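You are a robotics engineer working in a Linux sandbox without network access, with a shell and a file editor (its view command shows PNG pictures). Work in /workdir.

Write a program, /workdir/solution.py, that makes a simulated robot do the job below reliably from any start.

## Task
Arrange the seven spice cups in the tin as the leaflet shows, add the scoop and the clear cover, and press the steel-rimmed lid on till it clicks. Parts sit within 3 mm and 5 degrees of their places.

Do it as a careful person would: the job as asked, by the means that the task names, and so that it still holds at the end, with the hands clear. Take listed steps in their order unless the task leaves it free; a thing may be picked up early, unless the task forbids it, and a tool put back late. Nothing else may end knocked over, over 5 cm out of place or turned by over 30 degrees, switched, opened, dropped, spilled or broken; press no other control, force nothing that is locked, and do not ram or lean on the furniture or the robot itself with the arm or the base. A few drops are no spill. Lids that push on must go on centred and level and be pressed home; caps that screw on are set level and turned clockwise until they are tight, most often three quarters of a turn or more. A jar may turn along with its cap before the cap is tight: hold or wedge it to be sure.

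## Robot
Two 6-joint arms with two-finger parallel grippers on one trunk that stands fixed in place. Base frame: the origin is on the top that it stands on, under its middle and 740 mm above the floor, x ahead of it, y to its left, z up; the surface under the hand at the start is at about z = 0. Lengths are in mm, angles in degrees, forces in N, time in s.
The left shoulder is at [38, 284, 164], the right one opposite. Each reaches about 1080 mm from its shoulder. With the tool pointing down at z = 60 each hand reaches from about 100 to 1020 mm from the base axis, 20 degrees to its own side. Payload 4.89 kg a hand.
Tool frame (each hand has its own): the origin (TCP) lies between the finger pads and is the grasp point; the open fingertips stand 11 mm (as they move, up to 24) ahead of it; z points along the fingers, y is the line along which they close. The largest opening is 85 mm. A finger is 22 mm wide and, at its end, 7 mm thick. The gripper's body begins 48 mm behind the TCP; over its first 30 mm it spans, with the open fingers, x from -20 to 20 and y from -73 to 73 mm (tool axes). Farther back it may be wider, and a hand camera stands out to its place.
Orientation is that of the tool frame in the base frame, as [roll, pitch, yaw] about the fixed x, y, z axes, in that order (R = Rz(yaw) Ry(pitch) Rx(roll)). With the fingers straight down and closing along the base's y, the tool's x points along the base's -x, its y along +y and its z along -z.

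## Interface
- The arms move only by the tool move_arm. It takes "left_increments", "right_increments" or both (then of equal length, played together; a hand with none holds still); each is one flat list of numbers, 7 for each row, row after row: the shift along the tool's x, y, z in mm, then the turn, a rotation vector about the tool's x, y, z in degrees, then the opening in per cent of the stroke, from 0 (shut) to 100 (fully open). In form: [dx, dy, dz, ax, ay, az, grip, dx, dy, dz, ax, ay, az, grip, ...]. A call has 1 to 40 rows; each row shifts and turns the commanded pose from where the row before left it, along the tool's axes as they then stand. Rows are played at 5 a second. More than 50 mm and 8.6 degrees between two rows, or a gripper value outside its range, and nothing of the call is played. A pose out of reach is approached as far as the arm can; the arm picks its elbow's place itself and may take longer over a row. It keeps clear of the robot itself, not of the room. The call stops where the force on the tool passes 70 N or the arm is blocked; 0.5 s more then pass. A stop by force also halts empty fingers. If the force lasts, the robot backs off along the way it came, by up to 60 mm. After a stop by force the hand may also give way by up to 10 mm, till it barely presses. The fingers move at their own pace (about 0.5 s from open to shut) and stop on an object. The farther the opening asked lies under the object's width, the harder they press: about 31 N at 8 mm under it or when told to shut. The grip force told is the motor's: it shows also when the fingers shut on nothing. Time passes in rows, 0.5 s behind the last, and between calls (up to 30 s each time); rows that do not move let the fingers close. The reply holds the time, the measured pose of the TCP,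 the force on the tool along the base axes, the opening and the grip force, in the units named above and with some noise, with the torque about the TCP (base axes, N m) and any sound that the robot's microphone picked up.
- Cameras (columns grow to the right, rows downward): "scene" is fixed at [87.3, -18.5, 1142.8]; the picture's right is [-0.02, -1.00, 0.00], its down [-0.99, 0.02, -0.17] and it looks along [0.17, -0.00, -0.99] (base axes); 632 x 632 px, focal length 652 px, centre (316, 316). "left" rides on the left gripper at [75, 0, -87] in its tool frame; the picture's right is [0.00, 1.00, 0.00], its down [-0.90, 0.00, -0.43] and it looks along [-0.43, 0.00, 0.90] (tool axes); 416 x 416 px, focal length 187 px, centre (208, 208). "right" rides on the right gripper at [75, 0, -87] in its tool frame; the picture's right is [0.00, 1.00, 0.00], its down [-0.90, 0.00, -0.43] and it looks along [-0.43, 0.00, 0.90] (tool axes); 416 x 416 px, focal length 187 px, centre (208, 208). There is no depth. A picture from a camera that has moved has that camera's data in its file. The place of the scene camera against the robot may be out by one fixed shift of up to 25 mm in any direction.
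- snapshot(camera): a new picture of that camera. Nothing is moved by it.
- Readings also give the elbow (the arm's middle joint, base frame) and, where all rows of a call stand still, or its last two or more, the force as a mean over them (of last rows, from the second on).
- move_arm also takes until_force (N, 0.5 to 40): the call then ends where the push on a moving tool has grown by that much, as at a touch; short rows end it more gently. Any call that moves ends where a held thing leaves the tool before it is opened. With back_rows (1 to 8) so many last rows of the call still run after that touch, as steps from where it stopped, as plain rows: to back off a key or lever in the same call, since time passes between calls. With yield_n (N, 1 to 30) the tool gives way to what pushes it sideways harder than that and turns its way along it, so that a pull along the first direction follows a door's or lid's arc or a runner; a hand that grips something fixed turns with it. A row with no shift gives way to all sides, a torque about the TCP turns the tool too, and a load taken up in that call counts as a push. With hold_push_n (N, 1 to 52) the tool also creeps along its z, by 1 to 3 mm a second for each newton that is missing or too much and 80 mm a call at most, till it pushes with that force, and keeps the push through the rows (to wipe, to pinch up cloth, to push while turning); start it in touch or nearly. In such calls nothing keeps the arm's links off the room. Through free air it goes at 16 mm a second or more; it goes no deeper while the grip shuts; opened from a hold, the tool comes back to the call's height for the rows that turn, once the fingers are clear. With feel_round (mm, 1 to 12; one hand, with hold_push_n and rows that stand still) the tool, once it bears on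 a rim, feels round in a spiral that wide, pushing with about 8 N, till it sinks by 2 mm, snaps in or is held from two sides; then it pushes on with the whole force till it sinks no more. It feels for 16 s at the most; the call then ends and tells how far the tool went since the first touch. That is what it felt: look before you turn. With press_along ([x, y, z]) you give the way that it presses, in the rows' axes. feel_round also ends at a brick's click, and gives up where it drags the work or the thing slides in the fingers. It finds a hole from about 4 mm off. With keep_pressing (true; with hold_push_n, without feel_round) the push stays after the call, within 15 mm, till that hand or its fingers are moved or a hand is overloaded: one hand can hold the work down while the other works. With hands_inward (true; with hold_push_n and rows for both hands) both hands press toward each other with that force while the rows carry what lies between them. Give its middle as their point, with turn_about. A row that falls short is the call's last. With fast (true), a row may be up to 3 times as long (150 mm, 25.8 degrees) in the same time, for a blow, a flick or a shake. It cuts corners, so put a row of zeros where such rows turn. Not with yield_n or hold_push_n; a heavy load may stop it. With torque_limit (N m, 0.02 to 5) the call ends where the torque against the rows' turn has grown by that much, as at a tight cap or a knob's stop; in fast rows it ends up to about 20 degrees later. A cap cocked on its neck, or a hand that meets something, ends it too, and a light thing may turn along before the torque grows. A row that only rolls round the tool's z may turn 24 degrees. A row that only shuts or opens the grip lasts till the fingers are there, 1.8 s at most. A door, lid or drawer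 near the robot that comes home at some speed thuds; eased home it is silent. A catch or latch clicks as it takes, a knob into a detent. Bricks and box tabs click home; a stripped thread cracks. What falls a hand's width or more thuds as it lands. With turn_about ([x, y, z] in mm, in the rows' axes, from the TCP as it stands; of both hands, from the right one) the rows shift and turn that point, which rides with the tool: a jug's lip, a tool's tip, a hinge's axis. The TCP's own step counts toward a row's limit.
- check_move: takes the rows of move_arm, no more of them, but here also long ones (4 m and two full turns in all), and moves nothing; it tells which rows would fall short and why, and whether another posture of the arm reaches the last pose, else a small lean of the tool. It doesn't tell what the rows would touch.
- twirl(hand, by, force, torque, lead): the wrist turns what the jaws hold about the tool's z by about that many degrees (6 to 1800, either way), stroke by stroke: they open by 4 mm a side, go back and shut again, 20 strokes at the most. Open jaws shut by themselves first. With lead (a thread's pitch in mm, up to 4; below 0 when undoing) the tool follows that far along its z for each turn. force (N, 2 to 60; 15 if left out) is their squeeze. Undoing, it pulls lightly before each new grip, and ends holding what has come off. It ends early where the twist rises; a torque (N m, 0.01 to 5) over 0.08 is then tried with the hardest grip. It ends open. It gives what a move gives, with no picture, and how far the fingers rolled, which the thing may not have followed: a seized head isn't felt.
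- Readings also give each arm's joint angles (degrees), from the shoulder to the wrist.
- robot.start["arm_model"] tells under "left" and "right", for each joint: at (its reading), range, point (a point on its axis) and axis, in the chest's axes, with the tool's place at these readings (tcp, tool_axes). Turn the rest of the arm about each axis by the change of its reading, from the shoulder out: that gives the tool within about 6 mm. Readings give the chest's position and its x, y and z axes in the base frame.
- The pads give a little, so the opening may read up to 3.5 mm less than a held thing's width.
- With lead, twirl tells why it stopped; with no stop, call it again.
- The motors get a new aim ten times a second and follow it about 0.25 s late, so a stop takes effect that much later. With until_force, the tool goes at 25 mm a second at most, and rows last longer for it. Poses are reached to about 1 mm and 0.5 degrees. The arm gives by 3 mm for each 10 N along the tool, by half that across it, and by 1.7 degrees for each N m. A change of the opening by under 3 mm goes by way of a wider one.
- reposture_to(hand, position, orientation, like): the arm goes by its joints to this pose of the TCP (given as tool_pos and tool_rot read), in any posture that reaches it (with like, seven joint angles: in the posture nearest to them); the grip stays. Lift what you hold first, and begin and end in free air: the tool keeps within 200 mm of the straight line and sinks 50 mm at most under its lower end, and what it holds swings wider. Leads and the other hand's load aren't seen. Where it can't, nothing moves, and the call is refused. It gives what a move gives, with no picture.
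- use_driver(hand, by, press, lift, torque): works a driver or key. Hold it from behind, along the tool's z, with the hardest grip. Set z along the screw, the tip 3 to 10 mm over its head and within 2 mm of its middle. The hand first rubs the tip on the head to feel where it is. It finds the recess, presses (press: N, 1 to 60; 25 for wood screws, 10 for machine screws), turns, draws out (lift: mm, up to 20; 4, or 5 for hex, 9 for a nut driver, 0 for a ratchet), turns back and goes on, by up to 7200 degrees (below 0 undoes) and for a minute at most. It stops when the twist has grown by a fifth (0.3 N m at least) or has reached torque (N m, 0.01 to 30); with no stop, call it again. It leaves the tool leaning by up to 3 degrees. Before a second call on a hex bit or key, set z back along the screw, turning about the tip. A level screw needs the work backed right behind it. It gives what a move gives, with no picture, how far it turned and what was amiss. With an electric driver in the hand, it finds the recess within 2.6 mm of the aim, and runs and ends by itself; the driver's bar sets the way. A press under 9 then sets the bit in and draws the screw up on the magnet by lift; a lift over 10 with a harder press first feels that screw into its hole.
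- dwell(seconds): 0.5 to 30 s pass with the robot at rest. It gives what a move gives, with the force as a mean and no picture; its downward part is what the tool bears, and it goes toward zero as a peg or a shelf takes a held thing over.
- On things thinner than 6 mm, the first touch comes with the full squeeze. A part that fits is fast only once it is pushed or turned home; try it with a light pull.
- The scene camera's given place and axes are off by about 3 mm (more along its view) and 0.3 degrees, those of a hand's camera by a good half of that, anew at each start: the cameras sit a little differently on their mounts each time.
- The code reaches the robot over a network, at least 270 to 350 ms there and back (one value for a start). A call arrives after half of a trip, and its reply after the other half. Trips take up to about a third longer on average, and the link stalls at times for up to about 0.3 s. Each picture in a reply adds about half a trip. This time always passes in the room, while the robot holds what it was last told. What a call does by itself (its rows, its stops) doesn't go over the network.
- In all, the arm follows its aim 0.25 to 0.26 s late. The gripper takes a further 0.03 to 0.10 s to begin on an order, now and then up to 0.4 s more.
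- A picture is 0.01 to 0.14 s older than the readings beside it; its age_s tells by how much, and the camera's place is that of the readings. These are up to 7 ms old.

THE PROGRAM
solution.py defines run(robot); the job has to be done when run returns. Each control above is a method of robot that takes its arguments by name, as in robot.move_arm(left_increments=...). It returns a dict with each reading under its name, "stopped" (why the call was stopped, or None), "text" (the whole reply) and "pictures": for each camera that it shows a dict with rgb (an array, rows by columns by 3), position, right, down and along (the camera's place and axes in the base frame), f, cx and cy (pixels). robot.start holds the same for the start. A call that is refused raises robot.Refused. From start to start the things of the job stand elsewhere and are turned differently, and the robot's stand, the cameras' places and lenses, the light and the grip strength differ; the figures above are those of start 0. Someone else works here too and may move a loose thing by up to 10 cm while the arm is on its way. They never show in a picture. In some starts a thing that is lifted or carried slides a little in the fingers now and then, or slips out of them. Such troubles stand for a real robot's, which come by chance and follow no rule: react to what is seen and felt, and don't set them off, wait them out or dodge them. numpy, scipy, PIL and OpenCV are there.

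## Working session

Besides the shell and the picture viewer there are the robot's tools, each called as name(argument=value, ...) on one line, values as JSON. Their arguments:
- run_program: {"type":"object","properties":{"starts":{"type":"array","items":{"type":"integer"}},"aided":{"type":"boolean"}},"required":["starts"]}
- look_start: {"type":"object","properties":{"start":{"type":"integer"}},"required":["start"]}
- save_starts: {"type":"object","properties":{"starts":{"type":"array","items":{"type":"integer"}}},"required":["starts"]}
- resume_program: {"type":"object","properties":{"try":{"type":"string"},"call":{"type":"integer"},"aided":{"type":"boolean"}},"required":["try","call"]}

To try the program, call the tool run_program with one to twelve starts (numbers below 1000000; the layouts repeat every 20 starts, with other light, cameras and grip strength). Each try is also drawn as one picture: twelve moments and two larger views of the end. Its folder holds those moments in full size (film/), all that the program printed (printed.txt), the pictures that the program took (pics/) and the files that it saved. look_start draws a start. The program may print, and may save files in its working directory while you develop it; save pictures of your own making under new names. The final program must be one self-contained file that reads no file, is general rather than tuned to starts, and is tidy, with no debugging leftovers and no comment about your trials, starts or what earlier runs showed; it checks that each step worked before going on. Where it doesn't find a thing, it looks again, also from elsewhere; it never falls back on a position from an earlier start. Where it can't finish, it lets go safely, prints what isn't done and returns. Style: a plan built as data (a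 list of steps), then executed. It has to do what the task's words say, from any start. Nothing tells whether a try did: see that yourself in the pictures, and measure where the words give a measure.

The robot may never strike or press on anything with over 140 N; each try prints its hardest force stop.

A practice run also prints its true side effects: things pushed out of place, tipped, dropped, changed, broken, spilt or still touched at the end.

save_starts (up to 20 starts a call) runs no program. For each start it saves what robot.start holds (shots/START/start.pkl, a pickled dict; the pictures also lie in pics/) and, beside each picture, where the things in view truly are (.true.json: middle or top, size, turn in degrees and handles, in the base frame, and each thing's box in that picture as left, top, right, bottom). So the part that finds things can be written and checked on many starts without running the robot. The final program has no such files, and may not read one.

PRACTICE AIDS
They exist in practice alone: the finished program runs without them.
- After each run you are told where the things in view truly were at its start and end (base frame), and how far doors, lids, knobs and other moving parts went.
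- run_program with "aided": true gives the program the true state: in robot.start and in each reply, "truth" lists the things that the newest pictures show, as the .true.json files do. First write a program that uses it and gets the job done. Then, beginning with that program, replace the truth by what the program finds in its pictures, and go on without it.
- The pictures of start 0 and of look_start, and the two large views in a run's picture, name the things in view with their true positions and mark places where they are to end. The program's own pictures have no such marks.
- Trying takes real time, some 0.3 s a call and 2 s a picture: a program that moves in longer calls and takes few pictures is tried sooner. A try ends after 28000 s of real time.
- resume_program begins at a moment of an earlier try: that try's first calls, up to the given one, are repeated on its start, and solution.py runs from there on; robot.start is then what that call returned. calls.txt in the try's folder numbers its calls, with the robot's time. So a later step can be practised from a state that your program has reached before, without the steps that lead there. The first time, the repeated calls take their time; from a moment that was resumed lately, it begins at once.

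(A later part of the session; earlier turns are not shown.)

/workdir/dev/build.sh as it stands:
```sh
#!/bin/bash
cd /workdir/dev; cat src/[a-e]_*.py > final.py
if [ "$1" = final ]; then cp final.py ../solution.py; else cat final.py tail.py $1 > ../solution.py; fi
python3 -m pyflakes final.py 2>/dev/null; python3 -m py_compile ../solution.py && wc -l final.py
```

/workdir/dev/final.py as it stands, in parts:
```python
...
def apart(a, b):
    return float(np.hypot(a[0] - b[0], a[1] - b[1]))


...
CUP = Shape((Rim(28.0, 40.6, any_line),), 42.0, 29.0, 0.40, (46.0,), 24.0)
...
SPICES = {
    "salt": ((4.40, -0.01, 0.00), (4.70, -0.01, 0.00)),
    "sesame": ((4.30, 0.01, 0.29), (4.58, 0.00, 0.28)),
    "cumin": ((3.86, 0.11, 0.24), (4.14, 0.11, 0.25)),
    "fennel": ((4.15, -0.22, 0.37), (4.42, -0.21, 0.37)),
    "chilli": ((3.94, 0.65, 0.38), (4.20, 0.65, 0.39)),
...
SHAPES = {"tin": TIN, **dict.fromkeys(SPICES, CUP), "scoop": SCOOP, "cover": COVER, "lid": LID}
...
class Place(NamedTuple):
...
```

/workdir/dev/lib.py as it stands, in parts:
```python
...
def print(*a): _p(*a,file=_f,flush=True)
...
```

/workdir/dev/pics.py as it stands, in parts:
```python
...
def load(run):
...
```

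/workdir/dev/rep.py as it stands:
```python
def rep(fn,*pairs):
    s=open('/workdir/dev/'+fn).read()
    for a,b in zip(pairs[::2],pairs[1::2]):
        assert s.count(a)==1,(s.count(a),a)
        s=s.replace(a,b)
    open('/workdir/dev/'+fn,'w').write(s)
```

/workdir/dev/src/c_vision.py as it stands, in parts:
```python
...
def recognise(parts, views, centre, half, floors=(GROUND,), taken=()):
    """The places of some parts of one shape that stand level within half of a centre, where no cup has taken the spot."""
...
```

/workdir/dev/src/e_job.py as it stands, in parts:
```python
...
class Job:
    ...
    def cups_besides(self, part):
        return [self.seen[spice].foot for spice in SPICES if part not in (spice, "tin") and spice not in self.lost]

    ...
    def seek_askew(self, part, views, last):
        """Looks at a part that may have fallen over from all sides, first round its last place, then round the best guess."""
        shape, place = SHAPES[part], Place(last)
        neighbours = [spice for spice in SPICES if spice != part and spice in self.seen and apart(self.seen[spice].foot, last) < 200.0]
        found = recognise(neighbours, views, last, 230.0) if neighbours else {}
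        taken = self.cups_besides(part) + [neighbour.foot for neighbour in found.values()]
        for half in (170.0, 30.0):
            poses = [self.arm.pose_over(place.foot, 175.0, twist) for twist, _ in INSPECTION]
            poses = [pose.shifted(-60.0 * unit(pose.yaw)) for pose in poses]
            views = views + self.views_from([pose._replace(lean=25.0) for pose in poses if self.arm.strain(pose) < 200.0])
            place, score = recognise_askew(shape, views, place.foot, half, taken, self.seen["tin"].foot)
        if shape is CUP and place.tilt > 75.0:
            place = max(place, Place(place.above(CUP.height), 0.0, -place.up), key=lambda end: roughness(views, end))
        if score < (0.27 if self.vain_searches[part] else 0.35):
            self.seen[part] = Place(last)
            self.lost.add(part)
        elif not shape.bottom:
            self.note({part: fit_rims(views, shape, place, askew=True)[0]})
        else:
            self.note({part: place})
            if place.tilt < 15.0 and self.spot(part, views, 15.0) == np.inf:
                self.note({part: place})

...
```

```bash
cd /workdir/dev; cat > /tmp/e5.py <<'EOF'
import sys,re; sys.path.insert(0,'/workdir/dev')
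from rep import rep
rep('src/e_job.py',
'''        shape, place = SHAPES[part], Place(last)
        neighbours = [spice for spice in SPICES if spice != part and spice in self.seen and apart(self.seen[spice].foot, last) < 200.0]
        found = recognise(neighbours, views, last, 230.0) if neighbours else {}
        taken = self.cups_besides(part) + [neighbour.foot for neighbour in found.values()]
''','''        shape, place, taken = SHAPES[part], Place(last), self.cups_besides(part)
        others = [name for name in SPICES if name != part and name in self.seen and apart(self.seen[name].foot, last) < 200.0]
        if shape is CUP and others:
            taken += [other.foot for other in recognise(others, views, last, 230.0).values()]
''')
EOF
python3 /tmp/e5.py && ./build.sh x_drops2.py
```

```text
1242 final.py
```

run_program(starts=[104,108,100,103,106,109], aided=true)

```text
start 104: the program ran to its end; ended at 1362 s after 737 calls; force stops 0; side effects: none; picture: runs/039_start104/film.png
truly, at the start (base frame, mm): round spice tin middle [369.0, -120.0, 36.0], turned -95.0 degrees; salt cup middle [453.0, 69.0, 25.0], turned 90.0 degrees; turmeric cup middle [276.0, 159.0, 25.0], turned 90.0 degrees; mustard seed cup middle [454.0, 247.0, 25.0], turned 90.0 degrees; chilli cup middle [275.0, 70.0, 25.0], turned 90.0 degrees; cumin cup middle [454.0, 158.0, 25.0], turned 90.0 degrees; sesame cup middle [365.0, 247.0, 25.0], turned 90.0 degrees; spice scoop middle [574.0, 312.0, 8.0], turned -28.0 degrees; clear inner cover middle [309.0, -348.0, 15.0], turned 90.0 degrees; steel-rimmed lid middle [517.0, -347.0, 23.0], turned 90.0 degrees; spice tin leaflet middle [664.0, 57.0, 133.0], turned -91.0 degrees; yellow dishcloth middle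 [490.0, 456.0, 18.0]; long maroon tray middle [417.0, -347.0, 7.0], turned -90.0 degrees; square blue tray middle [365.0, 158.0, 7.0], turned -90.0 degrees; red checked cloth middle [302.0, 470.0, 24.0]
truly, at the end (base frame, mm): round spice tin middle [277.0, -128.0, 36.0], turned -96.0 degrees; salt cup middle [278.0, -128.0, 25.0], turned 82.0 degrees; turmeric cup middle [278.0, -188.0, 25.0], turned 78.0 degrees; mustard seed cup middle [329.0, -158.0, 25.0], turned 61.0 degrees; chilli cup middle [328.0, -97.0, 25.0], turned -103.0 degrees; fennel cup middle [278.0, -67.0, 25.0], turned -4.0 degrees; cumin cup middle [225.0, -98.0, 25.0], turned 1.0 degrees; sesame cup middle [225.0, -157.0, 25.0], turned 46.0 degrees; spice scoop middle [574.0, 312.0, 8.0], turned -28.0 degrees; clear inner cover middle [309.0, -348.0, 15.0], turned 90.0 degrees; steel-rimmed lid middle [517.0, -347.0, 23.0], turned 90.0 degrees; long maroon tray middle [417.0, -347.0, 7.0], turned -90.0 degrees; square blue tray middle [365.0, 158.0, 7.0], turned -90.0 degrees
salt: the tin is not where it was
DROP cumin
cumin: it is no longer in the fingers
nudge salt 1.9
nudge salt 1.8
nudge cumin 32.2
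nudge cumin 2.0
DROP chilli
chilli: it is no longer in the fingers
aside chilli
chilli: stopped in row 8 (left hand): the held thing left the tool
nudge sesame 1.8
mustard seed: stopped in row 6 (left hand): the held thing left the tool
DROP turmeric
turmeric: it is no longer in the fingers
aside turmeric
The tin is filled and its lid has clicked home.

start 108: the program ran to its end; ended at 1656 s after 756 calls; force stops 0; side effects: none; picture: runs/039_start108/film.png
truly, at the start (base frame, mm): round spice tin middle [408.0, -48.0, 36.0], turned -93.0 degrees; salt cup middle [449.0, 126.0, 25.0], turned 90.0 degrees; turmeric cup middle [271.0, 215.0, 25.0], turned 90.0 degrees; mustard seed cup middle [449.0, 304.0, 25.0], turned 90.0 degrees; chilli cup middle [162.0, 28.0, 21.0], turned 81.0 degrees; fennel cup middle [154.0, 153.0, 21.0], turned 5.0 degrees; cumin cup middle [449.0, 215.0, 25.0], turned 90.0 degrees; sesame cup middle [360.0, 304.0, 25.0], turned 90.0 degrees; spice scoop middle [554.0, 351.0, 8.0], turned -147.0 degrees; clear inner cover middle [293.0, -293.0, 15.0], turned 89.0 degrees; steel-rimmed lid middle [501.0, -296.0, 23.0], turned 89.0 degrees; spice tin leaflet middle [619.0, 61.0, 133.0], turned -89.0 degrees; long maroon tray middle [401.0, -295.0, 7.0], turned -91.0 degrees; square blue tray middle [360.0, 215.0, 7.0], turned -90.0 degrees; yellow dishcloth middle [490.0, 506.0, 18.0]
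truly, at the end (base frame, mm): round spice tin middle [408.0, -48.0, 36.0], turned -93.0 degrees; salt cup middle [408.0, -49.0, 25.0], turned 82.0 degrees; turmeric cup middle [271.0, 215.0, 25.0], turned 90.0 degrees; mustard seed cup middle [449.0, 304.0, 25.0], turned 90.0 degrees; chilli cup middle [162.0, 28.0, 21.0], turned 81.0 degrees; fennel cup middle [154.0, 153.0, 21.0], turned 5.0 degrees; cumin cup middle [373.0, -13.0, 33.0], turned 44.0 degrees; sesame cup middle [355.0, -78.0, 25.0], turned 54.0 degrees; spice scoop middle [554.0, 351.0, 8.0], turned -147.0 degrees; clear inner cover middle [293.0, -293.0, 15.0], turned 89.0 degrees; steel-rimmed lid middle [501.0, -296.0, 23.0], turned 89.0 degrees; spice tin leaflet middle [630.0, 63.0, 133.0], turned -90.0 degrees; square blue tray middle [360.0, 215.0, 7.0], turned -90.0 degrees
DROP cumin
cumin: it is no longer in the fingers
cumin: the cumin was not found
aside cumin
cumin: the fingers met something on the way down
aside cumin
cumin: the fingers met something on the way down
aside cumin
cumin: the fingers met something on the way down
aside cumin
cumin: the fingers met something on the way down
aside cumin
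cumin: the fingers met something on the way down
aside cumin
cumin: the fingers met something on the way down
aside cumin
cumin: the fingers met something on the way down
aside cumin
cumin: the fingers met something on the way down
aside cumin
cumin: the fingers met something on the way down
aside cumin
cumin: the fingers met something on the way down
aside cumin
cumin: the fingers met something on the way down
aside cumin
cumin: the fingers met something on the way down
aside cumin
cumin: the fingers met something on the way down
aside cumin
cumin: the fingers met something on the way down
aside cumin
cumin: the fingers met something on the way down
aside cumin
cumin: the fingers met something on the way down
aside cumin
cumin: the fingers met something on the way down
aside cumin
cumin: the fingers met something on the way down
Not done: cumin, fennel, chilli, mustard seed, turmeric

start 100: the program ran to its end; ended at 1190 s after 602 calls; force stops 0; side effects: none; picture: runs/039_start100/film.png
truly, at the start (base frame, mm): round spice tin middle [335.0, -88.0, 36.0], turned -3.0 degrees; salt cup middle [449.0, 76.0, 25.0], turned 90.0 degrees; turmeric cup middle [153.0, 104.0, 21.0], turned 135.0 degrees; mustard seed cup middle [449.0, 254.0, 25.0], turned 90.0 degrees; chilli cup middle [271.0, 76.0, 25.0], turned 90.0 degrees; fennel cup middle [343.0, 169.0, 25.0], turned 38.0 degrees; cumin cup middle [449.0, 165.0, 25.0], turned 90.0 degrees; sesame cup middle [360.0, 254.0, 25.0], turned 90.0 degrees; clear inner cover middle [289.0, -355.0, 15.0], turned 87.0 degrees; steel-rimmed lid middle [497.0, -367.0, 23.0], turned 87.0 degrees; long maroon tray middle [397.0, -361.0, 7.0], turned -93.0 degrees; yellow dishcloth middle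 [490.0, 456.0, 18.0]; spice tin leaflet middle [635.0, 33.0, 133.0], turned -89.0 degrees; stone mortar middle [700.0, -540.0, 45.0], turned -90.0 degrees
truly, at the end (base frame, mm): round spice tin middle [335.0, -90.0, 36.0], turned -3.0 degrees; salt cup middle [335.0, -89.0, 25.0], turned 82.0 degrees; turmeric cup middle [336.0, -150.0, 25.0], turned -73.0 degrees; mustard seed cup middle [388.0, -120.0, 25.0], turned 0.0 degrees; chilli cup middle [387.0, -59.0, 25.0], turned 30.0 degrees; fennel cup middle [336.0, -29.0, 25.0], turned 67.0 degrees; cumin cup middle [284.0, -60.0, 25.0], turned 13.0 degrees; sesame cup middle [284.0, -119.0, 25.0], turned 50.0 degrees; spice scoop middle [168.0, 290.0, 8.0], turned -73.0 degrees; clear inner cover middle [289.0, -355.0, 15.0], turned 87.0 degrees; steel-rimmed lid middle [497.0, -367.0, 23.0], turned 87.0 degrees; square blue tray middle [360.0, 165.0, 7.0], turned -90.0 degrees; spice tin leaflet middle [635.0, 33.0, 133.0], turned -89.0 degrees; long maroon tray middle [397.0, -361.0, 7.0], turned -93.0 degrees
DROP cumin
cumin: it is no longer in the fingers
nudge salt 9.3
nudge cumin 14.8
chilli: it is not where it was
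DROP turmeric
turmeric: it is no longer in the fingers
aside turmeric
turmeric: the fingers met something on the way down
aside turmeric
nudge sesame 2.3
nudge turmeric 1.7
The tin is filled and its lid has clicked home.

start 103: the program ran to its end; ended at 1724 s after 812 calls; force stops 0; side effects: none; picture: runs/039_start103/film.png
truly, at the start (base frame, mm): round spice tin middle [437.0, -1.0, 36.0], turned -173.0 degrees; salt cup middle [449.0, 176.0, 25.0], turned 90.0 degrees; turmeric cup middle [365.0, 241.0, 25.0], turned 39.0 degrees; mustard seed cup middle [449.0, 354.0, 25.0], turned 90.0 degrees; chilli cup middle [271.0, 176.0, 25.0], turned 90.0 degrees; fennel cup middle [282.0, 67.0, 21.0], turned -62.0 degrees; cumin cup middle [449.0, 265.0, 25.0], turned 90.0 degrees; sesame cup middle [360.0, 354.0, 25.0], turned 90.0 degrees; clear inner cover middle [281.0, -263.0, 15.0], turned 85.0 degrees; steel-rimmed lid middle [488.0, -282.0, 23.0], turned 85.0 degrees; long maroon tray middle [388.0, -273.0, 7.0], turned -95.0 degrees; spice tin leaflet middle [650.0, 110.0, 133.0], turned -90.0 degrees; yellow dishcloth middle [490.0, 556.0, 18.0]; stone mortar middle [700.0, -440.0, 45.0], turned -90.0 degrees
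truly, at the end (base frame, mm): round spice tin middle [470.0, 3.0, 36.0], turned -171.0 degrees; salt cup middle [470.0, 3.0, 25.0], turned 83.0 degrees; turmeric cup middle [472.0, -56.0, 25.0], turned -21.0 degrees; mustard seed cup middle [523.0, -24.0, 25.0], turned 50.0 degrees; chilli cup middle [522.0, 35.0, 25.0], turned 52.0 degrees; fennel cup middle [468.0, 63.0, 25.0], turned -76.0 degrees; cumin cup middle [416.0, 31.0, 25.0], turned -177.0 degrees; sesame cup middle [419.0, -29.0, 25.0], turned -52.0 degrees; spice scoop middle [197.0, 124.0, 8.0], turned 42.0 degrees; clear inner cover middle [281.0, -263.0, 15.0], turned 85.0 degrees; steel-rimmed lid middle [488.0, -282.0, 23.0], turned 85.0 degrees; spice tin leaflet middle [656.0, 112.0, 133.0], turned -89.0 degrees; square blue tray middle [360.0, 265.0, 7.0], turned -90.0 degrees; long maroon tray middle [388.0, -273.0, 7.0], turned -95.0 degrees
nudge salt 1.7
DROP fennel
fennel: it is no longer in the fingers
aside fennel
fennel: stopped in row 5 (right hand): the arm was blocked (forearm on something outside)
aside fennel
fennel: stopped in row 7 (right hand): the arm was blocked (forearm on something outside)
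aside fennel
fennel: stopped in row 7 (right hand): the arm was blocked (forearm on something outside)
aside fennel
fennel: stopped in row 16 (right hand): the arm was blocked (forearm on something outside)
aside fennel
nudge salt 1.8
nudge fennel 2.0
nudge mustard seed 2.1
nudge turmeric 1.8
nudge turmeric 1.9
The tin is filled and its lid has clicked home.

start 106: the program ran to its end; ended at 1361 s after 556 calls; force stops 0; side effects: none; picture: runs/039_start106/film.png
truly, at the start (base frame, mm): round spice tin middle [282.0, -92.0, 36.0], turned 4.0 degrees; salt cup middle [449.0, 76.0, 25.0], turned 90.0 degrees; turmeric cup middle [271.0, 165.0, 25.0], turned 90.0 degrees; mustard seed cup middle [449.0, 254.0, 25.0], turned 90.0 degrees; chilli cup middle [271.0, 76.0, 25.0], turned 90.0 degrees; fennel cup middle [271.0, 254.0, 25.0], turned 90.0 degrees; cumin cup middle [449.0, 165.0, 25.0], turned 90.0 degrees; sesame cup middle [360.0, 254.0, 25.0], turned 90.0 degrees; spice scoop middle [526.0, -66.0, 8.0], turned -95.0 degrees; clear inner cover middle [296.0, -347.0, 15.0], turned 91.0 degrees; steel-rimmed lid middle [504.0, -342.0, 23.0], turned 91.0 degrees; spice tin leaflet middle [662.0, 4.0, 133.0], turned -91.0 degrees; long maroon tray middle [404.0, -345.0, 7.0], turned -89.0 degrees; square blue tray middle [360.0, 165.0, 7.0], turned -90.0 degrees
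truly, at the end (base frame, mm): round spice tin middle [282.0, -92.0, 36.0], turned 4.0 degrees; salt cup middle [282.0, -92.0, 25.0], turned 76.0 degrees; turmeric cup middle [271.0, 165.0, 25.0], turned 90.0 degrees; mustard seed cup middle [449.0, 254.0, 25.0], turned 90.0 degrees; chilli cup middle [271.0, 76.0, 25.0], turned 90.0 degrees; fennel cup middle [271.0, 254.0, 25.0], turned 90.0 degrees; cumin cup middle [449.0, 165.0, 25.0], turned 90.0 degrees; sesame cup middle [219.0, -95.0, 33.0], turned 95.0 degrees; spice scoop middle [526.0, -66.0, 8.0], turned -95.0 degrees; clear inner cover middle [296.0, -347.0, 15.0], turned 91.0 degrees; steel-rimmed lid middle [504.0, -342.0, 23.0], turned 91.0 degrees; square blue tray middle [360.0, 165.0, 7.0], turned -90.0 degrees; long maroon tray middle [404.0, -345.0, 7.0], turned -89.0 degrees; spice tin leaflet middle [662.0, 4.0, 133.0], turned -91.0 degrees
salt: it is not where it was
DROP sesame
sesame: it is no longer in the fingers
sesame: the sesame was not found
aside sesame
sesame: the fingers met something on the way down
aside sesame
sesame: the fingers met something on the way down
aside sesame
sesame: the fingers met something on the way down
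aside sesame
sesame: the fingers met something on the way down
aside sesame
sesame: the fingers met something on the way down
aside sesame
sesame: the fingers met something on the way down
aside sesame
sesame: neither hand can take the sesame to a free spot
aside sesame
sesame: neither hand can take the sesame to a free spot
aside sesame
sesame: neither hand can take the sesame to a free spot
aside sesame
sesame: neither hand can take the sesame to a free spot
aside sesame
sesame: neither hand can take the sesame to a free spot
aside sesame
sesame: neither hand can take the sesame to a free spot
aside sesame
sesame: neither hand can take the sesame to a free spot
aside sesame
sesame: neither hand can take the sesame to a free spot
aside sesame
sesame: neither hand can take the sesame to a free spot
aside sesame
sesame: neither hand can take the sesame to a free spot
aside sesame
sesame: neither hand can take the sesame to a free spot
aside sesame
sesame: neither hand can take the sesame to a free spot
Not done: sesame, cumin, fennel, chilli, mustard seed, turmeric

start 109: the program ran to its end; ended at 1291 s after 612 calls; force stops 0; side effects: none; picture: runs/039_start109/film.png
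truly, at the start (base frame, mm): round spice tin middle [304.0, -54.0, 36.0], turned -90.0 degrees; salt cup middle [399.0, 126.0, 25.0], turned 90.0 degrees; turmeric cup middle [43.0, 169.0, 21.0], turned 141.0 degrees; mustard seed cup middle [399.0, 304.0, 25.0], turned 90.0 degrees; chilli cup middle [240.0, 145.0, 25.0], turned 95.0 degrees; fennel cup middle [221.0, 304.0, 25.0], turned 90.0 degrees; cumin cup middle [399.0, 215.0, 25.0], turned 90.0 degrees; sesame cup middle [310.0, 304.0, 25.0], turned 90.0 degrees; spice scoop middle [65.0, 251.0, 8.0], turned -76.0 degrees; clear inner cover middle [254.0, -287.0, 15.0], turned 91.0 degrees; steel-rimmed lid middle [462.0, -283.0, 23.0], turned 91.0 degrees; spice tin leaflet middle [590.0, 100.0, 133.0], turned -97.0 degrees; yellow dishcloth middle [440.0, 506.0, 18.0]; long maroon tray middle [362.0, -285.0, 7.0], turned -89.0 degrees
truly, at the end (base frame, mm): round spice tin middle [304.0, -55.0, 36.0], turned -89.0 degrees; salt cup middle [305.0, -54.0, 25.0], turned 76.0 degrees; turmeric cup middle [304.0, -114.0, 25.0], turned -95.0 degrees; mustard seed cup middle [355.0, -85.0, 25.0], turned 3.0 degrees; chilli cup middle [356.0, -24.0, 25.0], turned 54.0 degrees; fennel cup middle [305.0, 5.0, 25.0], turned 99.0 degrees; cumin cup middle [252.0, -25.0, 25.0], turned 179.0 degrees; sesame cup middle [253.0, -86.0, 25.0], turned 19.0 degrees; spice scoop middle [65.0, 251.0, 8.0], turned -76.0 degrees; clear inner cover middle [254.0, -287.0, 15.0], turned 91.0 degrees; steel-rimmed lid middle [462.0, -283.0, 23.0], turned 91.0 degrees; long maroon tray middle [362.0, -285.0, 7.0], turned -89.0 degrees; spice tin leaflet middle [590.0, 100.0, 133.0], turned -97.0 degrees; square blue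 tray middle [310.0, 215.0, 7.0], turned -90.0 degrees
sesame: it is not where it was
DROP cumin
cumin: it is no longer in the fingers
nudge cumin 33.5
DROP turmeric
turmeric: it is no longer in the fingers
aside turmeric
turmeric: the fingers met something on the way down
aside turmeric
turmeric: the fingers met something on the way down
aside turmeric
The tin is filled and its lid has clicked home.
```

```bash
cd /workdir/dev; for s in 108 106; do echo == $s; grep -A12 "^ASIDE" ../runs/039_start$s/log.txt | grep -v "pic\|rec\|see\|STEP" | head -42 | cut -c1-150; done; grep -n "T spice tin leaflet" ../runs/039_start108/log.txt ../runs/039_start103/log.txt
```

```text
== 108
ASIDE cumin Place(foot=array([389.9, -27.8,  32.4]), heading=0.0, up=array([-0.7,  0.7, -0. ]))
  choice right [  0.   90.    0.  314.5 300. ]
  m 619.3 r 22  [374.8 -12.  149.6] 44.8 w 57.5 F [-0.6, -0.8, 0.1] 
  m 620.3 r 1 {'until_force': 4.0} [374.9 -13.2 149.5] 44.8 w 57.5 F [-0.3, -0.7, -0.2] 
  m 625.4 r 21 {'until_force': 4.0} [375.9 -13.7  89.9] 44.8 w 57.5 F [-0.7, -0.3, 0.3] 
  m 627.3 r 8 {'until_force': 4.0} [375.4 -12.9  80.9] 44.8 w 57.5 F [-0.2, -0.1, 0.9] stopped in row 5 (right hand): TOUCH's lin
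SETBACK the fingers met something on the way down
  m 629.2 r 5  [373.7 -12.2 100.8] 44.8 w 57.5 F [0.1, -0.5, -0.1] 
  m 631.0 r 5  [374.3 -14.1 149.7] 44.8 w 57.5 F [0.1, -0.5, -0.2] 
  m 637.4 r 22  [390.5 -26.8 229.4] -63.9 w 0.0 F [0.4, 0.3, -0.2] 
    T cumin cup [373.0, -13.0, 33.0] 44.0 90
--
ASIDE cumin Place(foot=array([581.3, 124.1,  29. ]), heading=101.89645143981811, up=array([-0.6, -0.3,  0.7]))
  choice right [   0.   180.   -30.  -152.3  270. ]
  m 714.5 r 11  [566.4 116.5 154.5] 27.5 w 69.1 F [0.2, 0.0, -0.1] 
  m 716.2 r 4 {'until_force': 4.0} [557.  113.4 155. ] 27.5 w 69.1 F [-0.4, -0.2, 0.3] 
  m 719.1 r 22 {'until_force': 4.0} [556.9 112.6 131.8] 27.5 w 69.1 F [-1.1, 0.0, 0.5] stopped in row 11 (right hand): TOUCH's li
SETBACK the fingers met something on the way down
  m 720.9 r 5  [557.3 112.  149.4] 27.5 w 69.1 F [0.2, 0.0, -0.5] 
  m 722.0 r 1  [557.2 112.1 149.2] 27.5 w 69.1 F [0.6, 0.1, -0.7] 
  m 727.0 r 17  [468.5 124.2 229.9] -58.0 w 0.0 F [0.1, 0.3, -0.6] 
  m 733.1 r 22  [468.1 124.5 229.6] 42.0 w 0.0 F [-0.9, 0.4, 0.5] 
--
ASIDE cumin Place(foot=array([581.3, 111.2,  28.5]), heading=138.83764472868174, up=array([-0.7, -0. ,  0.7]))
  choice right [   0.   180.   -30.  -177.3  270. ]
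  m 768.7 r 11  [563.3 108.6 155.5] 2.5 w 68.9 F [0.1, -0.8, 0.6] 
  m 770.1 r 3 {'until_force': 4.0} [555.5 110.4 154. ] 2.5 w 68.4 F [-1.1, -0.3, 0.3] 
  m 774.8 r 21 {'until_force': 4.0} [555.5 110.8 103. ] 2.5 w 68.4 F [-0.3, -0.7, 0.0] stopped in row 19 (right hand): TOUCH's li
SETBACK the fingers met something on the way down
  m 776.7 r 5  [555.4 111.2 124.1] 2.5 w 68.4 F [0.5, 0.1, 0.4] 
  m 778.2 r 3  [556.3 111.  150.7] 2.5 w 68.4 F [-0.1, 0.4, 0.6] 
  m 783.2 r 17  [469.5 111.1 230.8] -58.5 w 0.1 F [0.4, -0.9, 0.2] 
  m 789.3 r 22  [469.8 111.9 229.4] 41.3 w 0.1 F [0.8, 0.5, 0.7] 
--
ASIDE cumin Place(foot=array([581.9, 111. ,  28.4]), heading=-11.83752008517946, up=array([-0.7, -0. ,  0.8]))
  choice right [   0.   180.   -30.  -177.8  270. ]
  m 824.8 r 11  [564.1 112.7 151.1] 2.5 w 69.3 F [0.1, 0.4, -0.4] 
  m 826.3 r 3 {'until_force': 4.0} [557.  109.3 151.8] 2.5 w 69.3 F [-0.8, 0.2, 0.2] 
  m 830.9 r 21 {'until_force': 4.0} [556.7 108.7 104.4] 2.5 w 69.3 F [-0.8, -0.4, 0.2] stopped in row 19 (right hand): TOUCH's li
SETBACK the fingers met something on the way down
  m 832.8 r 5  [556.5 109.4 124.1] 2.5 w 69.3 F [0.6, -1.2, -0.7] 
  m 834.2 r 3  [557.1 109.4 150.9] 2.5 w 69.3 F [0.5, 0.5, -0.1] 
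== 106
ASIDE sesame Place(foot=array([197.1, -96.9,  33.8]), heading=-102.99660733014898, up=array([ 1. ,  0.1, -0.1]))
  choice right [  0.   90.    0.    3.2 300. ]
  m 594.5 r 16  [218.9 -96.  150.3] -266.9 w 57.4 F [0.2, 0.0, 0.0] 
  m 595.5 r 1 {'until_force': 4.0} [218.9 -96.  150.3] -266.8 w 57.4 F [0.9, -0.6, -0.7] 
  m 601.0 r 21 {'until_force': 4.0} [219.2 -95.7  90.8] -266.8 w 57.4 F [-0.8, 0.3, 1.4] stopped in row 21 (right hand): TOUCH's li
SETBACK the fingers met something on the way down
  m 602.9 r 5  [219. -96. 111.] -266.8 w 57.4 F [-1.0, 0.1, 0.1] 
  m 604.6 r 4  [218.5 -96.5 150.3] -266.8 w 57.4 F [-0.6, 0.0, 0.9] 
  m 612.0 r 28  [196.6 -96.2 229.1] -54.3 w 0.0 F [-0.8, -0.6, -0.2] 
  m 618.5 r 22  [197.6 -96.1 228.9] 45.7 w 0.0 F [-0.7, -0.5, 0.2] 
--
ASIDE sesame Place(foot=array([197.7, -96.5,  33. ]), heading=93.32766206132881, up=array([ 1. ,  0.1, -0. ]))
  choice right [  0.   90.    0.  183.2 300. ]
  m 722.8 r 40  [219.9 -95.4 149.8] -87.0 w 57.7 F [0.0, -0.6, -0.4] 
  m 723.8 r 1 {'until_force': 4.0} [219.9 -95.5 149.7] -87.0 w 57.7 F [0.4, 0.1, 0.6] 
  m 729.2 r 21 {'until_force': 4.0} [219.3 -94.4  90.7] -87.0 w 57.7 F [-0.7, 0.7, 1.5] stopped in row 21 (right hand): TOUCH's li
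SETBACK the fingers met something on the way down
  m 731.1 r 5  [219.3 -94.8 109.7] -87.0 w 57.7 F [0.3, 0.0, 0.8] 
  m 732.8 r 4  [219.5 -95.1 150.8] -87.0 w 57.7 F [0.3, 0.1, 0.0] 
  m 736.4 r 10  [197.4 -96.9 230. ] -54.5 w 0.1 F [-0.1, -0.5, -1.0] 
  m 743.0 r 22  [197.2 -97.1 230.4] 45.6 w 0.1 F [-0.4, 0.0, 0.2] 
--
ASIDE sesame Place(foot=array([200.6, -97.2,  32. ]), heading=-81.59189874345083, up=array([1. , 0.1, 0.1]))
  choice right [  0.   90.    0.    5.5 300. ]
  m 843.2 r 16  [220.9 -95.2 150.6] -264.5 w 57.5 F [-0.4, 0.4, -0.2] 
  m 844.3 r 1 {'until_force': 4.0} [220.9 -95.2 150.7] -264.5 w 57.5 F [-0.9, 0.1, -0.4] 
  m 849.4 r 21 {'until_force': 4.0} [219.9 -95.3  91. ] -264.5 w 57.5 F [0.3, -1.3, 1.5] 
  m 850.6 r 8 {'until_force': 4.0} [219.9 -95.3  91. ] -264.5 w 57.5 F [1.3, 0.4, 0.3] stopped in row 2 (right hand): TOUCH's lin
SETBACK the fingers met something on the way down
  m 852.6 r 5  [219.6 -95.6 111. ] -264.5 w 57.5 F [0.0, -1.1, 0.3] 
  m 854.3 r 4  [221.4 -96.2 150.8] -264.5 w 57.5 F [0.1, -0.3, -0.6] 
  m 861.8 r 28  [200.1 -97.  228.9] -54.9 w 0.1 F [-0.3, 0.2, -0.8] 
  m 868.0 r 22  [199.8 -96.6 228.9] 45.3 w 0.1 F [0.2, -0.5, -0.6] 
--
ASIDE sesame Place(foot=array([200.4, -98.1,  32.1]), heading=-100.80035611304928, up=array([1. , 0.1, 0.1]))
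  choice right [  0.   90.    0.  186.6 300. ]
  m 970.6 r 40  [219.5 -95.  152.5] -83.5 w 57.5 F [-1.0, 0.3, 0.1] 
  m 971.7 r 1 {'until_force': 4.0} [219.5 -95.1 151.4] -83.4 w 57.2 F [0.7, 0.1, 0.6] 
  m 976.9 r 21 {'until_force': 4.0} [219.5 -96.5  91. ] -83.4 w 57.6 F [0.3, -0.2, 0.7] 
  m 978.2 r 8 {'until_force': 4.0} [219.6 -96.4  90.9] -83.4 w 57.6 F [-0.6, 0.9, 1.5] stopped in row 2 (right hand): TOUCH's lin
SETBACK the fingers met something on the way down
  m 980.1 r 5  [219.9 -95.9 110.6] -83.4 w 57.0 F [0.4, -0.1, -0.1] 
../runs/039_start108/log.txt:529:    T spice tin leaflet [625.0, 61.0, 133.0] -90.0 0
../runs/039_start108/log.txt:576:    T spice tin leaflet [628.0, 62.0, 133.0] -90.0 0
../runs/039_start103/log.txt:507:    T spice tin leaflet [656.0, 112.0, 133.0] -89.0 0
```

```bash
cd /workdir/dev; grep -B9 -A3 "SETBACK.*forearm" ../runs/039_start103/log.txt | cut -c1-190 | head -60
```

```text
  m 494.1 r 1 {'until_force': 4.0} [398.  115.3 147. ] -73.8 w 69.5 F [-0.7, 0.6, -0.2] 
  m 499.2 r 21 {'until_force': 4.0} [397.2 115.6  85.7] -73.8 w 69.5 F [0.2, -0.9, 0.0] 
  m 502.6 r 13 {'until_force': 4.0} [398.1 116.1  49.7] -73.8 w 69.5 F [1.1, -0.2, 0.4] 
  m 504.2 r 3  [398.1 116.1  49.8] -73.8 w 57.3 F [0.7, -0.1, 0.0] 
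  m 506.0 r 5  [397.6 116.3  69.5] -73.8 w 57.3 F [0.1, 1.1, -1.3] 
  m 508.3 r 7  [397.7 115.5 143.7] -73.8 w 57.3 F [0.3, -0.5, 0.1] 
  m 520.3 r 50  [441.3 172.1 120. ] -149.7 w 57.3 F [-1.0, -0.5, 0.0]  the right forearm leant on something, up to 21 N=
  m 521.3 r 1  [442.5 171.3 117.2] -150.2 w 57.3 F [-0.8, 0.5, -1.6]  the right forearm leant on something, up to 38 N= hardest press of base, trunk or arm so far=38 N
  m 523.0 r 18 {'until_force': 4.0} [443.7 172.3 120.5] -150.2 w 57.3 F [0.5, -0.3, 0.2] stopped in row 5 (right hand): the arm was blocked (forearm on something outside); the commanded pose
SETBACK stopped in row 5 (right hand): the arm was blocked (forearm on something outside)
  m 524.0 r 1  [443.7 172.2 120.3] -150.2 w 57.3 F [0.0, 0.5, -0.1]  the right forearm leant on something, up to 44 N= hardest press of base, trunk or arm so far=81 N
  m 525.0 r 1  [443.7 172.3 120.4] -150.2 w 57.3 F [-0.9, -0.2, -0.6]  the right forearm leant on something, up to 38 N= hardest press of base, trunk or arm so far=81 N
  m 537.0 r 50  [398.  115.9 113.3] -73.8 w 57.3 F [-0.2, 0.3, -0.2]  hardest press of base, trunk or arm so far=81 N
--
  m 648.1 r 28  [398.  112.2 144. ] -73.6 w 69.1 F [0.0, 0.3, 0.7]  hardest press of base, trunk or arm so far=81 N
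  m 649.1 r 1 {'until_force': 4.0} [399.  111.  143.9] -73.6 w 69.1 F [0.1, 0.1, 0.3]  hardest press of base, trunk or arm so far=81 N
  m 654.1 r 21 {'until_force': 4.0} [398.4 110.3  83.4] -73.6 w 69.1 F [-0.3, -0.7, -0.5]  hardest press of base, trunk or arm so far=81 N
  m 657.3 r 12 {'until_force': 4.0} [398.1 113.1  47. ] -73.6 w 69.1 F [0.0, 0.2, 0.0]  hardest press of base, trunk or arm so far=81 N
  m 659.0 r 3  [398.1 113.1  47.3] -73.6 w 57.7 F [0.1, -0.2, -0.4]  hardest press of base, trunk or arm so far=81 N
  m 661.0 r 6  [398.  112.7  67. ] -73.6 w 57.7 F [-1.9, -0.6, -0.2]  hardest press of base, trunk or arm so far=81 N
  m 663.2 r 7  [397.9 112.9 143.5] -73.6 w 57.7 F [-0.6, 0.4, -1.1]  hardest press of base, trunk or arm so far=81 N
  m 675.2 r 50  [441.6 172.3 116.4] -149.8 w 57.7 F [-0.5, 0.1, -1.0]  the right forearm leant on something, up to 10 N= hardest press of base, trunk or arm so far=81 N
  m 678.1 r 18 {'until_force': 4.0} [435.9 171.  123. ] -149.9 w 57.7 F [0.1, 0.2, -1.0] stopped in row 7 (right hand): the arm was blocked (forearm on something outside); the commanded pose
SETBACK stopped in row 7 (right hand): the arm was blocked (forearm on something outside)
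  m 679.1 r 1  [436.  171.1 123. ] -149.9 w 57.7 F [-0.4, -0.2, -0.6]  hardest press of base, trunk or arm so far=81 N
  m 680.2 r 1  [436.  171.1 123. ] -149.9 w 57.7 F [0.3, 0.1, -0.5]  hardest press of base, trunk or arm so far=81 N
  m 692.2 r 50  [399.1 113.8 115.3] -73.5 w 57.7 F [-0.2, 0.1, 0.0]  hardest press of base, trunk or arm so far=81 N
--
  m 798.4 r 28  [399.3 113.7 143.4] -73.0 w 69.5 F [-0.9, -0.7, -0.1]  hardest press of base, trunk or arm so far=81 N
  m 799.5 r 1 {'until_force': 4.0} [400.2 111.1 143.4] -72.9 w 69.5 F [0.2, 0.5, 0.3]  hardest press of base, trunk or arm so far=81 N
  m 804.5 r 21 {'until_force': 4.0} [400.1 112.3  82.3] -72.9 w 69.5 F [0.4, 0.4, 0.1]  hardest press of base, trunk or arm so far=81 N
  m 807.7 r 12 {'until_force': 4.0} [399.9 113.5  46.2] -72.9 w 69.5 F [-0.8, 0.9, -0.3]  hardest press of base, trunk or arm so far=81 N
  m 809.3 r 3  [400.1 114.   46.7] -72.9 w 57.4 F [-0.6, -0.7, -0.9]  hardest press of base, trunk or arm so far=81 N
  m 811.1 r 5  [399.5 114.2  66.6] -72.9 w 57.4 F [-0.9, 0.7, -0.8]  hardest press of base, trunk or arm so far=81 N
  m 813.4 r 7  [400.3 113.9 144.4] -72.9 w 57.4 F [-0.9, -0.3, -0.9]  hardest press of base, trunk or arm so far=81 N
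  m 825.4 r 50  [441.5 171.1 116.6] -149.8 w 57.4 F [-0.4, 0.0, 0.1]  hardest press of base, trunk or arm so far=81 N
  m 828.3 r 18 {'until_force': 4.0} [433.5 170.6 119.4] -149.6 w 57.2 F [0.0, 0.5, -1.2] stopped in row 7 (right hand): the arm was blocked (forearm on something outside); the commanded pose
SETBACK stopped in row 7 (right hand): the arm was blocked (forearm on something outside)
  m 829.3 r 1  [433.5 170.8 120.5] -149.6 w 57.2 F [-0.4, 0.2, 0.2]  hardest press of base, trunk or arm so far=81 N
  m 830.3 r 1  [433.5 170.8 120.6] -149.6 w 57.2 F [-0.1, 1.0, -0.6]  hardest press of base, trunk or arm so far=81 N
  m 842.3 r 50  [398.9 113.  117.2] -72.9 w 57.2 F [-0.2, 0.4, -0.8]  hardest press of base, trunk or arm so far=81 N
--
  m 945.3 r 28  [394.5 114.1 143.3] -67.1 w 69.9 F [-0.8, -0.1, -0.2]  hardest press of base, trunk or arm so far=81 N
  m 946.6 r 2 {'until_force': 4.0} [393.2 116.4 143.4] -67.1 w 69.9 F [-0.6, 0.0, 0.2]  hardest press of base, trunk or arm so far=81 N
  m 951.6 r 21 {'until_force': 4.0} [394.3 116.6  82.5] -67.1 w 69.9 F [-0.8, 0.2, -0.5]  hardest press of base, trunk or arm so far=81 N
  m 955.0 r 13 {'until_force': 4.0} [394.9 114.   45.9] -67.1 w 69.9 F [-0.4, 0.3, -0.2]  hardest press of base, trunk or arm so far=81 N
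  m 956.6 r 3  [395.  113.8  46.2] -67.1 w 57.6 F [0.5, -0.2, 1.3]  hardest press of base, trunk or arm so far=81 N
  m 958.5 r 5  [394.9 113.9  65.8] -67.1 w 57.6 F [0.6, -1.4, -0.6]  hardest press of base, trunk or arm so far=81 N
  m 960.8 r 7  [395.1 112.8 143.3] -67.1 w 57.6 F [-0.8, 0.0, 0.0]  hardest press of base, trunk or arm so far=81 N
  m 969.6 r 38  [442.1 171.8 116.9] -149.9 w 57.6 F [0.5, -0.3, -0.6]  hardest press of base, trunk or arm so far=81 N
  m 973.6 r 18 {'until_force': 4.0} [442.5 173.3  81.6] -149.9 w 57.6 F [-1.5, -0.5, -0.9] stopped in row 16 (right hand): the arm was blocked (forearm on something outside); the commanded p
SETBACK stopped in row 16 (right hand): the arm was blocked (forearm on something outside)
  m 975.5 r 5  [442.6 173.  102.6] -149.9 w 57.6 F [0.7, -0.1, -1.2]  hardest press of base, trunk or arm so far=81 N
  m 976.8 r 2  [442.6 172.9 116.9] -149.9 w 57.7 F [0.2, -0.5, -0.1]  hardest press of base, trunk or arm so far=81 N
  m 985.5 r 38  [395.5 113.7 117.6] -66.9 w 57.7 F [0.0, -0.2, -0.7]  hardest press of base, trunk or arm so far=81 N
```

```bash
cd /workdir/dev; ls ../runs/039_start103/ ../runs/039_start103/film; grep -n "forearm" ../runs/039_start103/calls.txt | head -3 | cut -c1-300; grep -B14 -m1 "forearm leant" ../runs/039_start103/log.txt | cut -c1-170; grep -n "    T " ../runs/039_start103/log.txt | sed -n '1,40p'; grep -l "leant on" ../runs/*/log.txt
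```

```text
../runs/039_start103/:
calls.txt
film
film.png
log.txt
pics
pics0.pk
pics1.pk
printed.txt
solution.py

../runs/039_start103/film:
00_0s.png
01_53s.png
02_126s.png
03_182s.png
04_256s.png
05_401s.png
06_577s.png
07_894s.png
08_1059s.png
09_1250s.png
10_1541s.png
11_1724s.png
  pic 53 views_from seek_askew fennel
  m 472.7 r 16  [402.8  34.6 175.6] 89.6 w 0.0 F [0.7, 0.3, -0.6] 
  pic 54 views_from seek_askew fennel
    askew 9 30.0 score 0.45 tilt 75 106 [403.9  93.8  32.8] | fennel cup [0.4 0.2 0.4] 73 12s
    see fennel [403.9  93.8  32.8] tilt 75 106 err [  5.9 -19.2  39.8]
ASIDE fennel Place(foot=array([403.9,  93.8,  32.8]), heading=-175.4126616319441, up=array([-0.3,  0.9,  0.3]))
  choice right [  0. 180. -75. 106.  30.]
  m 493.1 r 28  [397.5 116.7 146.8] -73.8 w 69.5 F [0.6, 0.9, -0.5] 
  m 494.1 r 1 {'until_force': 4.0} [398.  115.3 147. ] -73.8 w 69.5 F [-0.7, 0.6, -0.2] 
  m 499.2 r 21 {'until_force': 4.0} [397.2 115.6  85.7] -73.8 w 69.5 F [0.2, -0.9, 0.0] 
  m 502.6 r 13 {'until_force': 4.0} [398.1 116.1  49.7] -73.8 w 69.5 F [1.1, -0.2, 0.4] 
  m 504.2 r 3  [398.1 116.1  49.8] -73.8 w 57.3 F [0.7, -0.1, 0.0] 
  m 506.0 r 5  [397.6 116.3  69.5] -73.8 w 57.3 F [0.1, 1.1, -1.3] 
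  m 508.3 r 7  [397.7 115.5 143.7] -73.8 w 57.3 F [0.3, -0.5, 0.1] 
  m 520.3 r 50  [441.3 172.1 120. ] -149.7 w 57.3 F [-1.0, -0.5, 0.0]  the right forearm leant on something, up to 21 N=
80:    T salt cup [437.0, -2.0, 108.0] 80.0 0
95:    T salt cup [438.0, -2.0, 25.0] 80.0 0
125:    T sesame cup [385.0, -30.0, 108.0] -53.0 0
140:    T sesame cup [386.0, -32.0, 25.0] -53.0 0
194:    T cumin cup [386.0, 29.0, 110.0] -178.0 0
209:    T cumin cup [386.0, 29.0, 25.0] -178.0 0
253:    T fennel cup [398.0, 113.0, 38.0] -5.0 73
301:    T round spice tin [444.0, -2.0, 36.0] -173.0 0
302:    T salt cup [444.0, -3.0, 25.0] 80.0 0
303:    T fennel cup [399.0, 111.0, 37.0] -7.0 70
304:    T cumin cup [392.0, 28.0, 25.0] -178.0 0
305:    T sesame cup [392.0, -32.0, 25.0] -54.0 0
354:    T round spice tin [448.0, -1.0, 36.0] -173.0 0
355:    T salt cup [449.0, -2.0, 25.0] 81.0 0
356:    T cumin cup [396.0, 29.0, 25.0] -178.0 0
357:    T sesame cup [397.0, -32.0, 25.0] -53.0 0
404:    T round spice tin [452.0, 1.0, 36.0] -173.0 0
405:    T salt cup [453.0, 0.0, 25.0] 81.0 0
406:    T fennel cup [396.0, 110.0, 35.0] -9.0 64
407:    T cumin cup [401.0, 30.0, 25.0] -178.0 0
408:    T sesame cup [401.0, -31.0, 25.0] -53.0 0
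455:    T round spice tin [462.0, 4.0, 36.0] -172.0 0
456:    T salt cup [461.0, 3.0, 25.0] 81.0 0
457:    T fennel cup [395.0, 107.0, 34.0] -12.0 61
458:    T cumin cup [409.0, 33.0, 25.0] -178.0 0
459:    T sesame cup [410.0, -27.0, 25.0] -53.0 0
502:    T round spice tin [471.0, 4.0, 36.0] -171.0 0
503:    T salt cup [469.0, 2.0, 25.0] 82.0 0
504:    T fennel cup [448.0, 174.0, 25.0] -118.0 0
505:    T cumin cup [416.0, 31.0, 25.0] -176.0 0
506:    T sesame cup [419.0, -29.0, 25.0] -51.0 0
507:    T spice tin leaflet [656.0, 112.0, 133.0] -89.0 0
545:    T salt cup [471.0, 3.0, 25.0] 83.0 0
577:    T fennel cup [470.0, 62.0, 110.0] -76.0 0
592:    T fennel cup [469.0, 62.0, 25.0] -76.0 0
651:    T chilli cup [522.0, 34.0, 110.0] 52.0 0
666:    T chilli cup [522.0, 36.0, 25.0] 52.0 0
728:    T mustard seed cup [522.0, -23.0, 111.0] 49.0 1
743:    T mustard seed cup [522.0, -24.0, 25.0] 49.0 0
805:    T turmeric cup [471.0, -57.0, 108.0] -21.0 1
../runs/037_start105/log.txt
../runs/039_start103/log.txt
```

```bash
cd /workdir/dev; grep -B12 -A6 -m1 "leant on" ../runs/037_start105/log.txt | cut -c1-200; awk '$0 ~ /52[0-4]\./' ../runs/039_start103/calls.txt | cut -c1-200 | head; head -3 ../runs/039_start103/calls.txt | cut -c1-200
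```

```text
ASIDE sesame Place(foot=array([321.7,  87.9,  31.4]), heading=-128.88712617368725, up=array([ 0.8, -0.6,  0. ]))
  m 459.4 l 43  [-66.1 148.6 690.9] -89.8 w 0.3 F [1.3, -0.2, 0.6] 
  m 466.1 r 29  [377.3 -99.8 301. ] 28.7 w 0.1 F [-0.2, 0.2, -0.6] 
  choice right [  0. 180. -90. -40.  30.]
  m 473.4 r 22  [340.3  73.4 139.5] -219.7 w 69.0 F [0.1, 0.1, -0.5] 
  m 474.5 r 1 {'until_force': 4.0} [339.4  73.5 139.4] -219.7 w 69.0 F [0.0, 0.2, -0.1] 
  m 479.6 r 21 {'until_force': 4.0} [338.7  74.6  77.9] -219.7 w 69.0 F [-0.3, 0.3, -0.6] 
  m 482.8 r 12 {'until_force': 4.0} [340.8  72.5  42.2] -219.7 w 69.0 F [0.2, -0.3, 0.0] 
  m 484.5 r 3  [340.8  72.6  42.5] -219.7 w 57.8 F [0.1, -0.4, -0.1] 
  m 486.4 r 5  [340.8  72.2  62.1] -219.7 w 57.8 F [-0.6, -0.6, 0.0] 
  m 488.6 r 7  [339.8  72.1 146. ] -219.7 w 57.8 F [0.7, 0.6, -0.5] 
  m 492.7 r 14  [438.9 220.9 116.9] -149.7 w 57.8 F [0.5, -0.7, -0.3] 
  m 496.2 r 17 {'until_force': 4.0} [448.  228.2 115.9] -149.9 w 57.8 F [-0.4, 0.3, -0.7] stopped in row 10 (right hand): the arm was blocked (forearm on something outside); the commanded pose is now 
SETBACK stopped in row 10 (right hand): the arm was blocked (forearm on something outside)
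  m 497.8 r 4  [448.1 228.2 127.9] -149.9 w 57.8 F [0.0, -0.3, -0.8]  hardest press of base, trunk or arm so far=56 N
  m 498.9 r 1  [448.1 228.1 128.4] -149.8 w 57.8 F [0.3, 0.1, 0.0]  hardest press of base, trunk or arm so far=56 N
  m 502.9 r 14  [339.2  72.3 116.6] -220.0 w 57.8 F [-0.8, -0.4, -0.2]  hardest press of base, trunk or arm so far=56 N
  m 509.1 r 32 {'until_force': 4.0} [339.6  72.8  44.3] -219.9 w 57.8 F [-0.4, 0.0, 0.2] stopped in row 26 (right hand): TOUCH's li hardest press of base, trunk or arm so far=56 N
  m 510.6 r 3  [339.6  72.9  44.2] -219.9 w 57.8 F [0.1, -0.5, 0.6]  hardest press of base, trunk or arm so far=56 N
266 520.3 s move_arm
267 521.3 s move_arm
268 523.0 s move_arm
269 524.0 s move_arm
705 1520.1 s check_move
706 1524.1 s move_arm
707 1524.4 s snapshot
1 8.9 s move_arm
2 9.2 s check_move
3 12.7 s move_arm
```

```bash
cd /workdir/dev; python3 -c "
import pickle,numpy as np
s=pickle.load(open('../shots/0/start.pkl','rb'))
m=s['arm_model']['right']
for k,v in m.items(): print(k,np.round(np.array(v,float),2).tolist() if not isinstance(v,str) else v)
print(s['right_tool_pos'],s['chest position'])
"; grep -h -A3 "^ASIDE" ../runs/03[0-9]*/log.txt | grep choice | awk '{print $2,$0}' | grep -E " -(45|60|75|90)\." | sed 's/  */ /g' | cut -d' ' -f1,4- | head -60
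```

```text
at [8.7, 5.82, 0.0, 83.65, 89.48, 90.0, 8.69]
range [[-170.0, 170.0], [-95.0, 112.0], [0.0, 0.0], [2.0, 164.0], [-66.0, 273.0], [-170.0, 170.0], [-175.0, 175.0]]
point [[60.0, -420.0, 0.0], [39.1, -283.6, 0.0], [39.1, -283.6, 0.0], [101.5, -406.6, 422.8], [489.0, -347.3, 426.4], [469.8, -221.8, 426.4], [568.7, -206.6, 326.4]]
axis [[0.0, 0.0, 1.0], [-0.15, 0.99, 0.0], [0.0, 0.0, 0.0], [-0.15, 0.99, 0.0], [0.15, -0.99, 0.0], [-0.99, -0.15, -0.0], [0.0, 0.0, -1.0]]
slides [0.0, 0.0, 0.0, 0.0, 0.0, 0.0, 0.0]
tcp [568.7, -206.6, 184.4]
tool_axes [[-1.0, 0.0, -0.0], [0.0, 1.0, 0.0], [0.0, 0.0, -1.0]]
[568.6, -206.5, 348.5] [0.1, 0.0, 164.1]
right [ 0. 180. 0. 287.5 -90. ]
right [ 24.5 180. -30. 270.5 -90. ]
right [ 24.5 180. -30. 270. -90. ]
left [ 24.5 180. -30. 271. -90. ]
right [ 24.5 180. -30. 270. -90. ]
right [ 24.5 180. -30. 270. -90. ]
right [ 24.5 180. -30. 270. -90. ]
right [ 24.5 180. -30. 270.5 -90. ]
left [ 0. 180. 0. 213.5 -90. ]
left [ 24.5 180. -30. 271. -90. ]
right [ 0. 180. 0. 285. -90.]
right [ 24.5 180. -30. 270. -90. ]
right [ 0. 180. 0. 118.5 -90. ]
right [ 0. 180. 0. 341.5 -90. ]
right [ 0. 180. 0. 288. -90.]
left [ 0. 180. -90. -97.2 270. ]
left [ 0. 180. -75. 74.2 270. ]
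left [ 0. 180. -90. -130.8 270. ]
right [ 26.4 -90. 0. 110. 150. ]
right [ 26.4 -90. 0. 40. 150. ]
right [ 0. 180. -90. 103.8 120. ]
right [ 0. 180. -60. -74.8 300. ]
right [ 0. 180. -75. -74.8 300. ]
right [ 0. 180. -75. -74.2 300. ]
right [ 0. 180. -60. -75. 300.]
right [ 0. 180. -45. -74.7 240. ]
right [ 0. 180. -60. -73.9 300. ]
right [ 0. 180. -75. -73.3 300. ]
right [ 0. 180. -45. -73.5 240. ]
right [ 0. 180. -90. -74.2 300. ]
right [ 0. 180. -45. -72.8 240. ]
right [ 0. 180. -90. -73.1 300. ]
right [ 0. 180. -90. -40. 30.]
right [ 0. 180. -90. -40.3 30. ]
right [ 0. 180. -90. -41.8 30. ]
right [ 26.4 -90. 0. 50. 120. ]
right [ 0. 180. -45. -118.5 0. ]
right [ 0. 180. 0. 284.5 -90. ]
right [ 0. 180. 0. 171.5 -90. ]
right [ 0. 0. 0. 172. -90.]
left [ 0. 180. -60. 41.7 120. ]
left [ 0. 180. -90. 60.1 90. ]
right [ 26.4 -90. 0. 50. 180. ]
right [ 26.4 -90. 0. 35.3 150. ]
right [ 0. 180. -75. 106. 30.]
right [ 0. 180. -75. 106.3 30. ]
right [ 0. 180. -75. 106.8 30. ]
right [ 0. 180. -60. 112.8 30. ]
right [ 0. 180. -60. 115.9 30. ]
left [ 26.4 -90. 0. 340. 60. ]
right [ 0. 180. -45. -178.6 300. ]
right [ 0. 180. -45. -178.8 300. ]
right [ 0. 180. -45. 179.2 300. ]
right [ 26.4 -90. 0. 34.2 150. ]
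```

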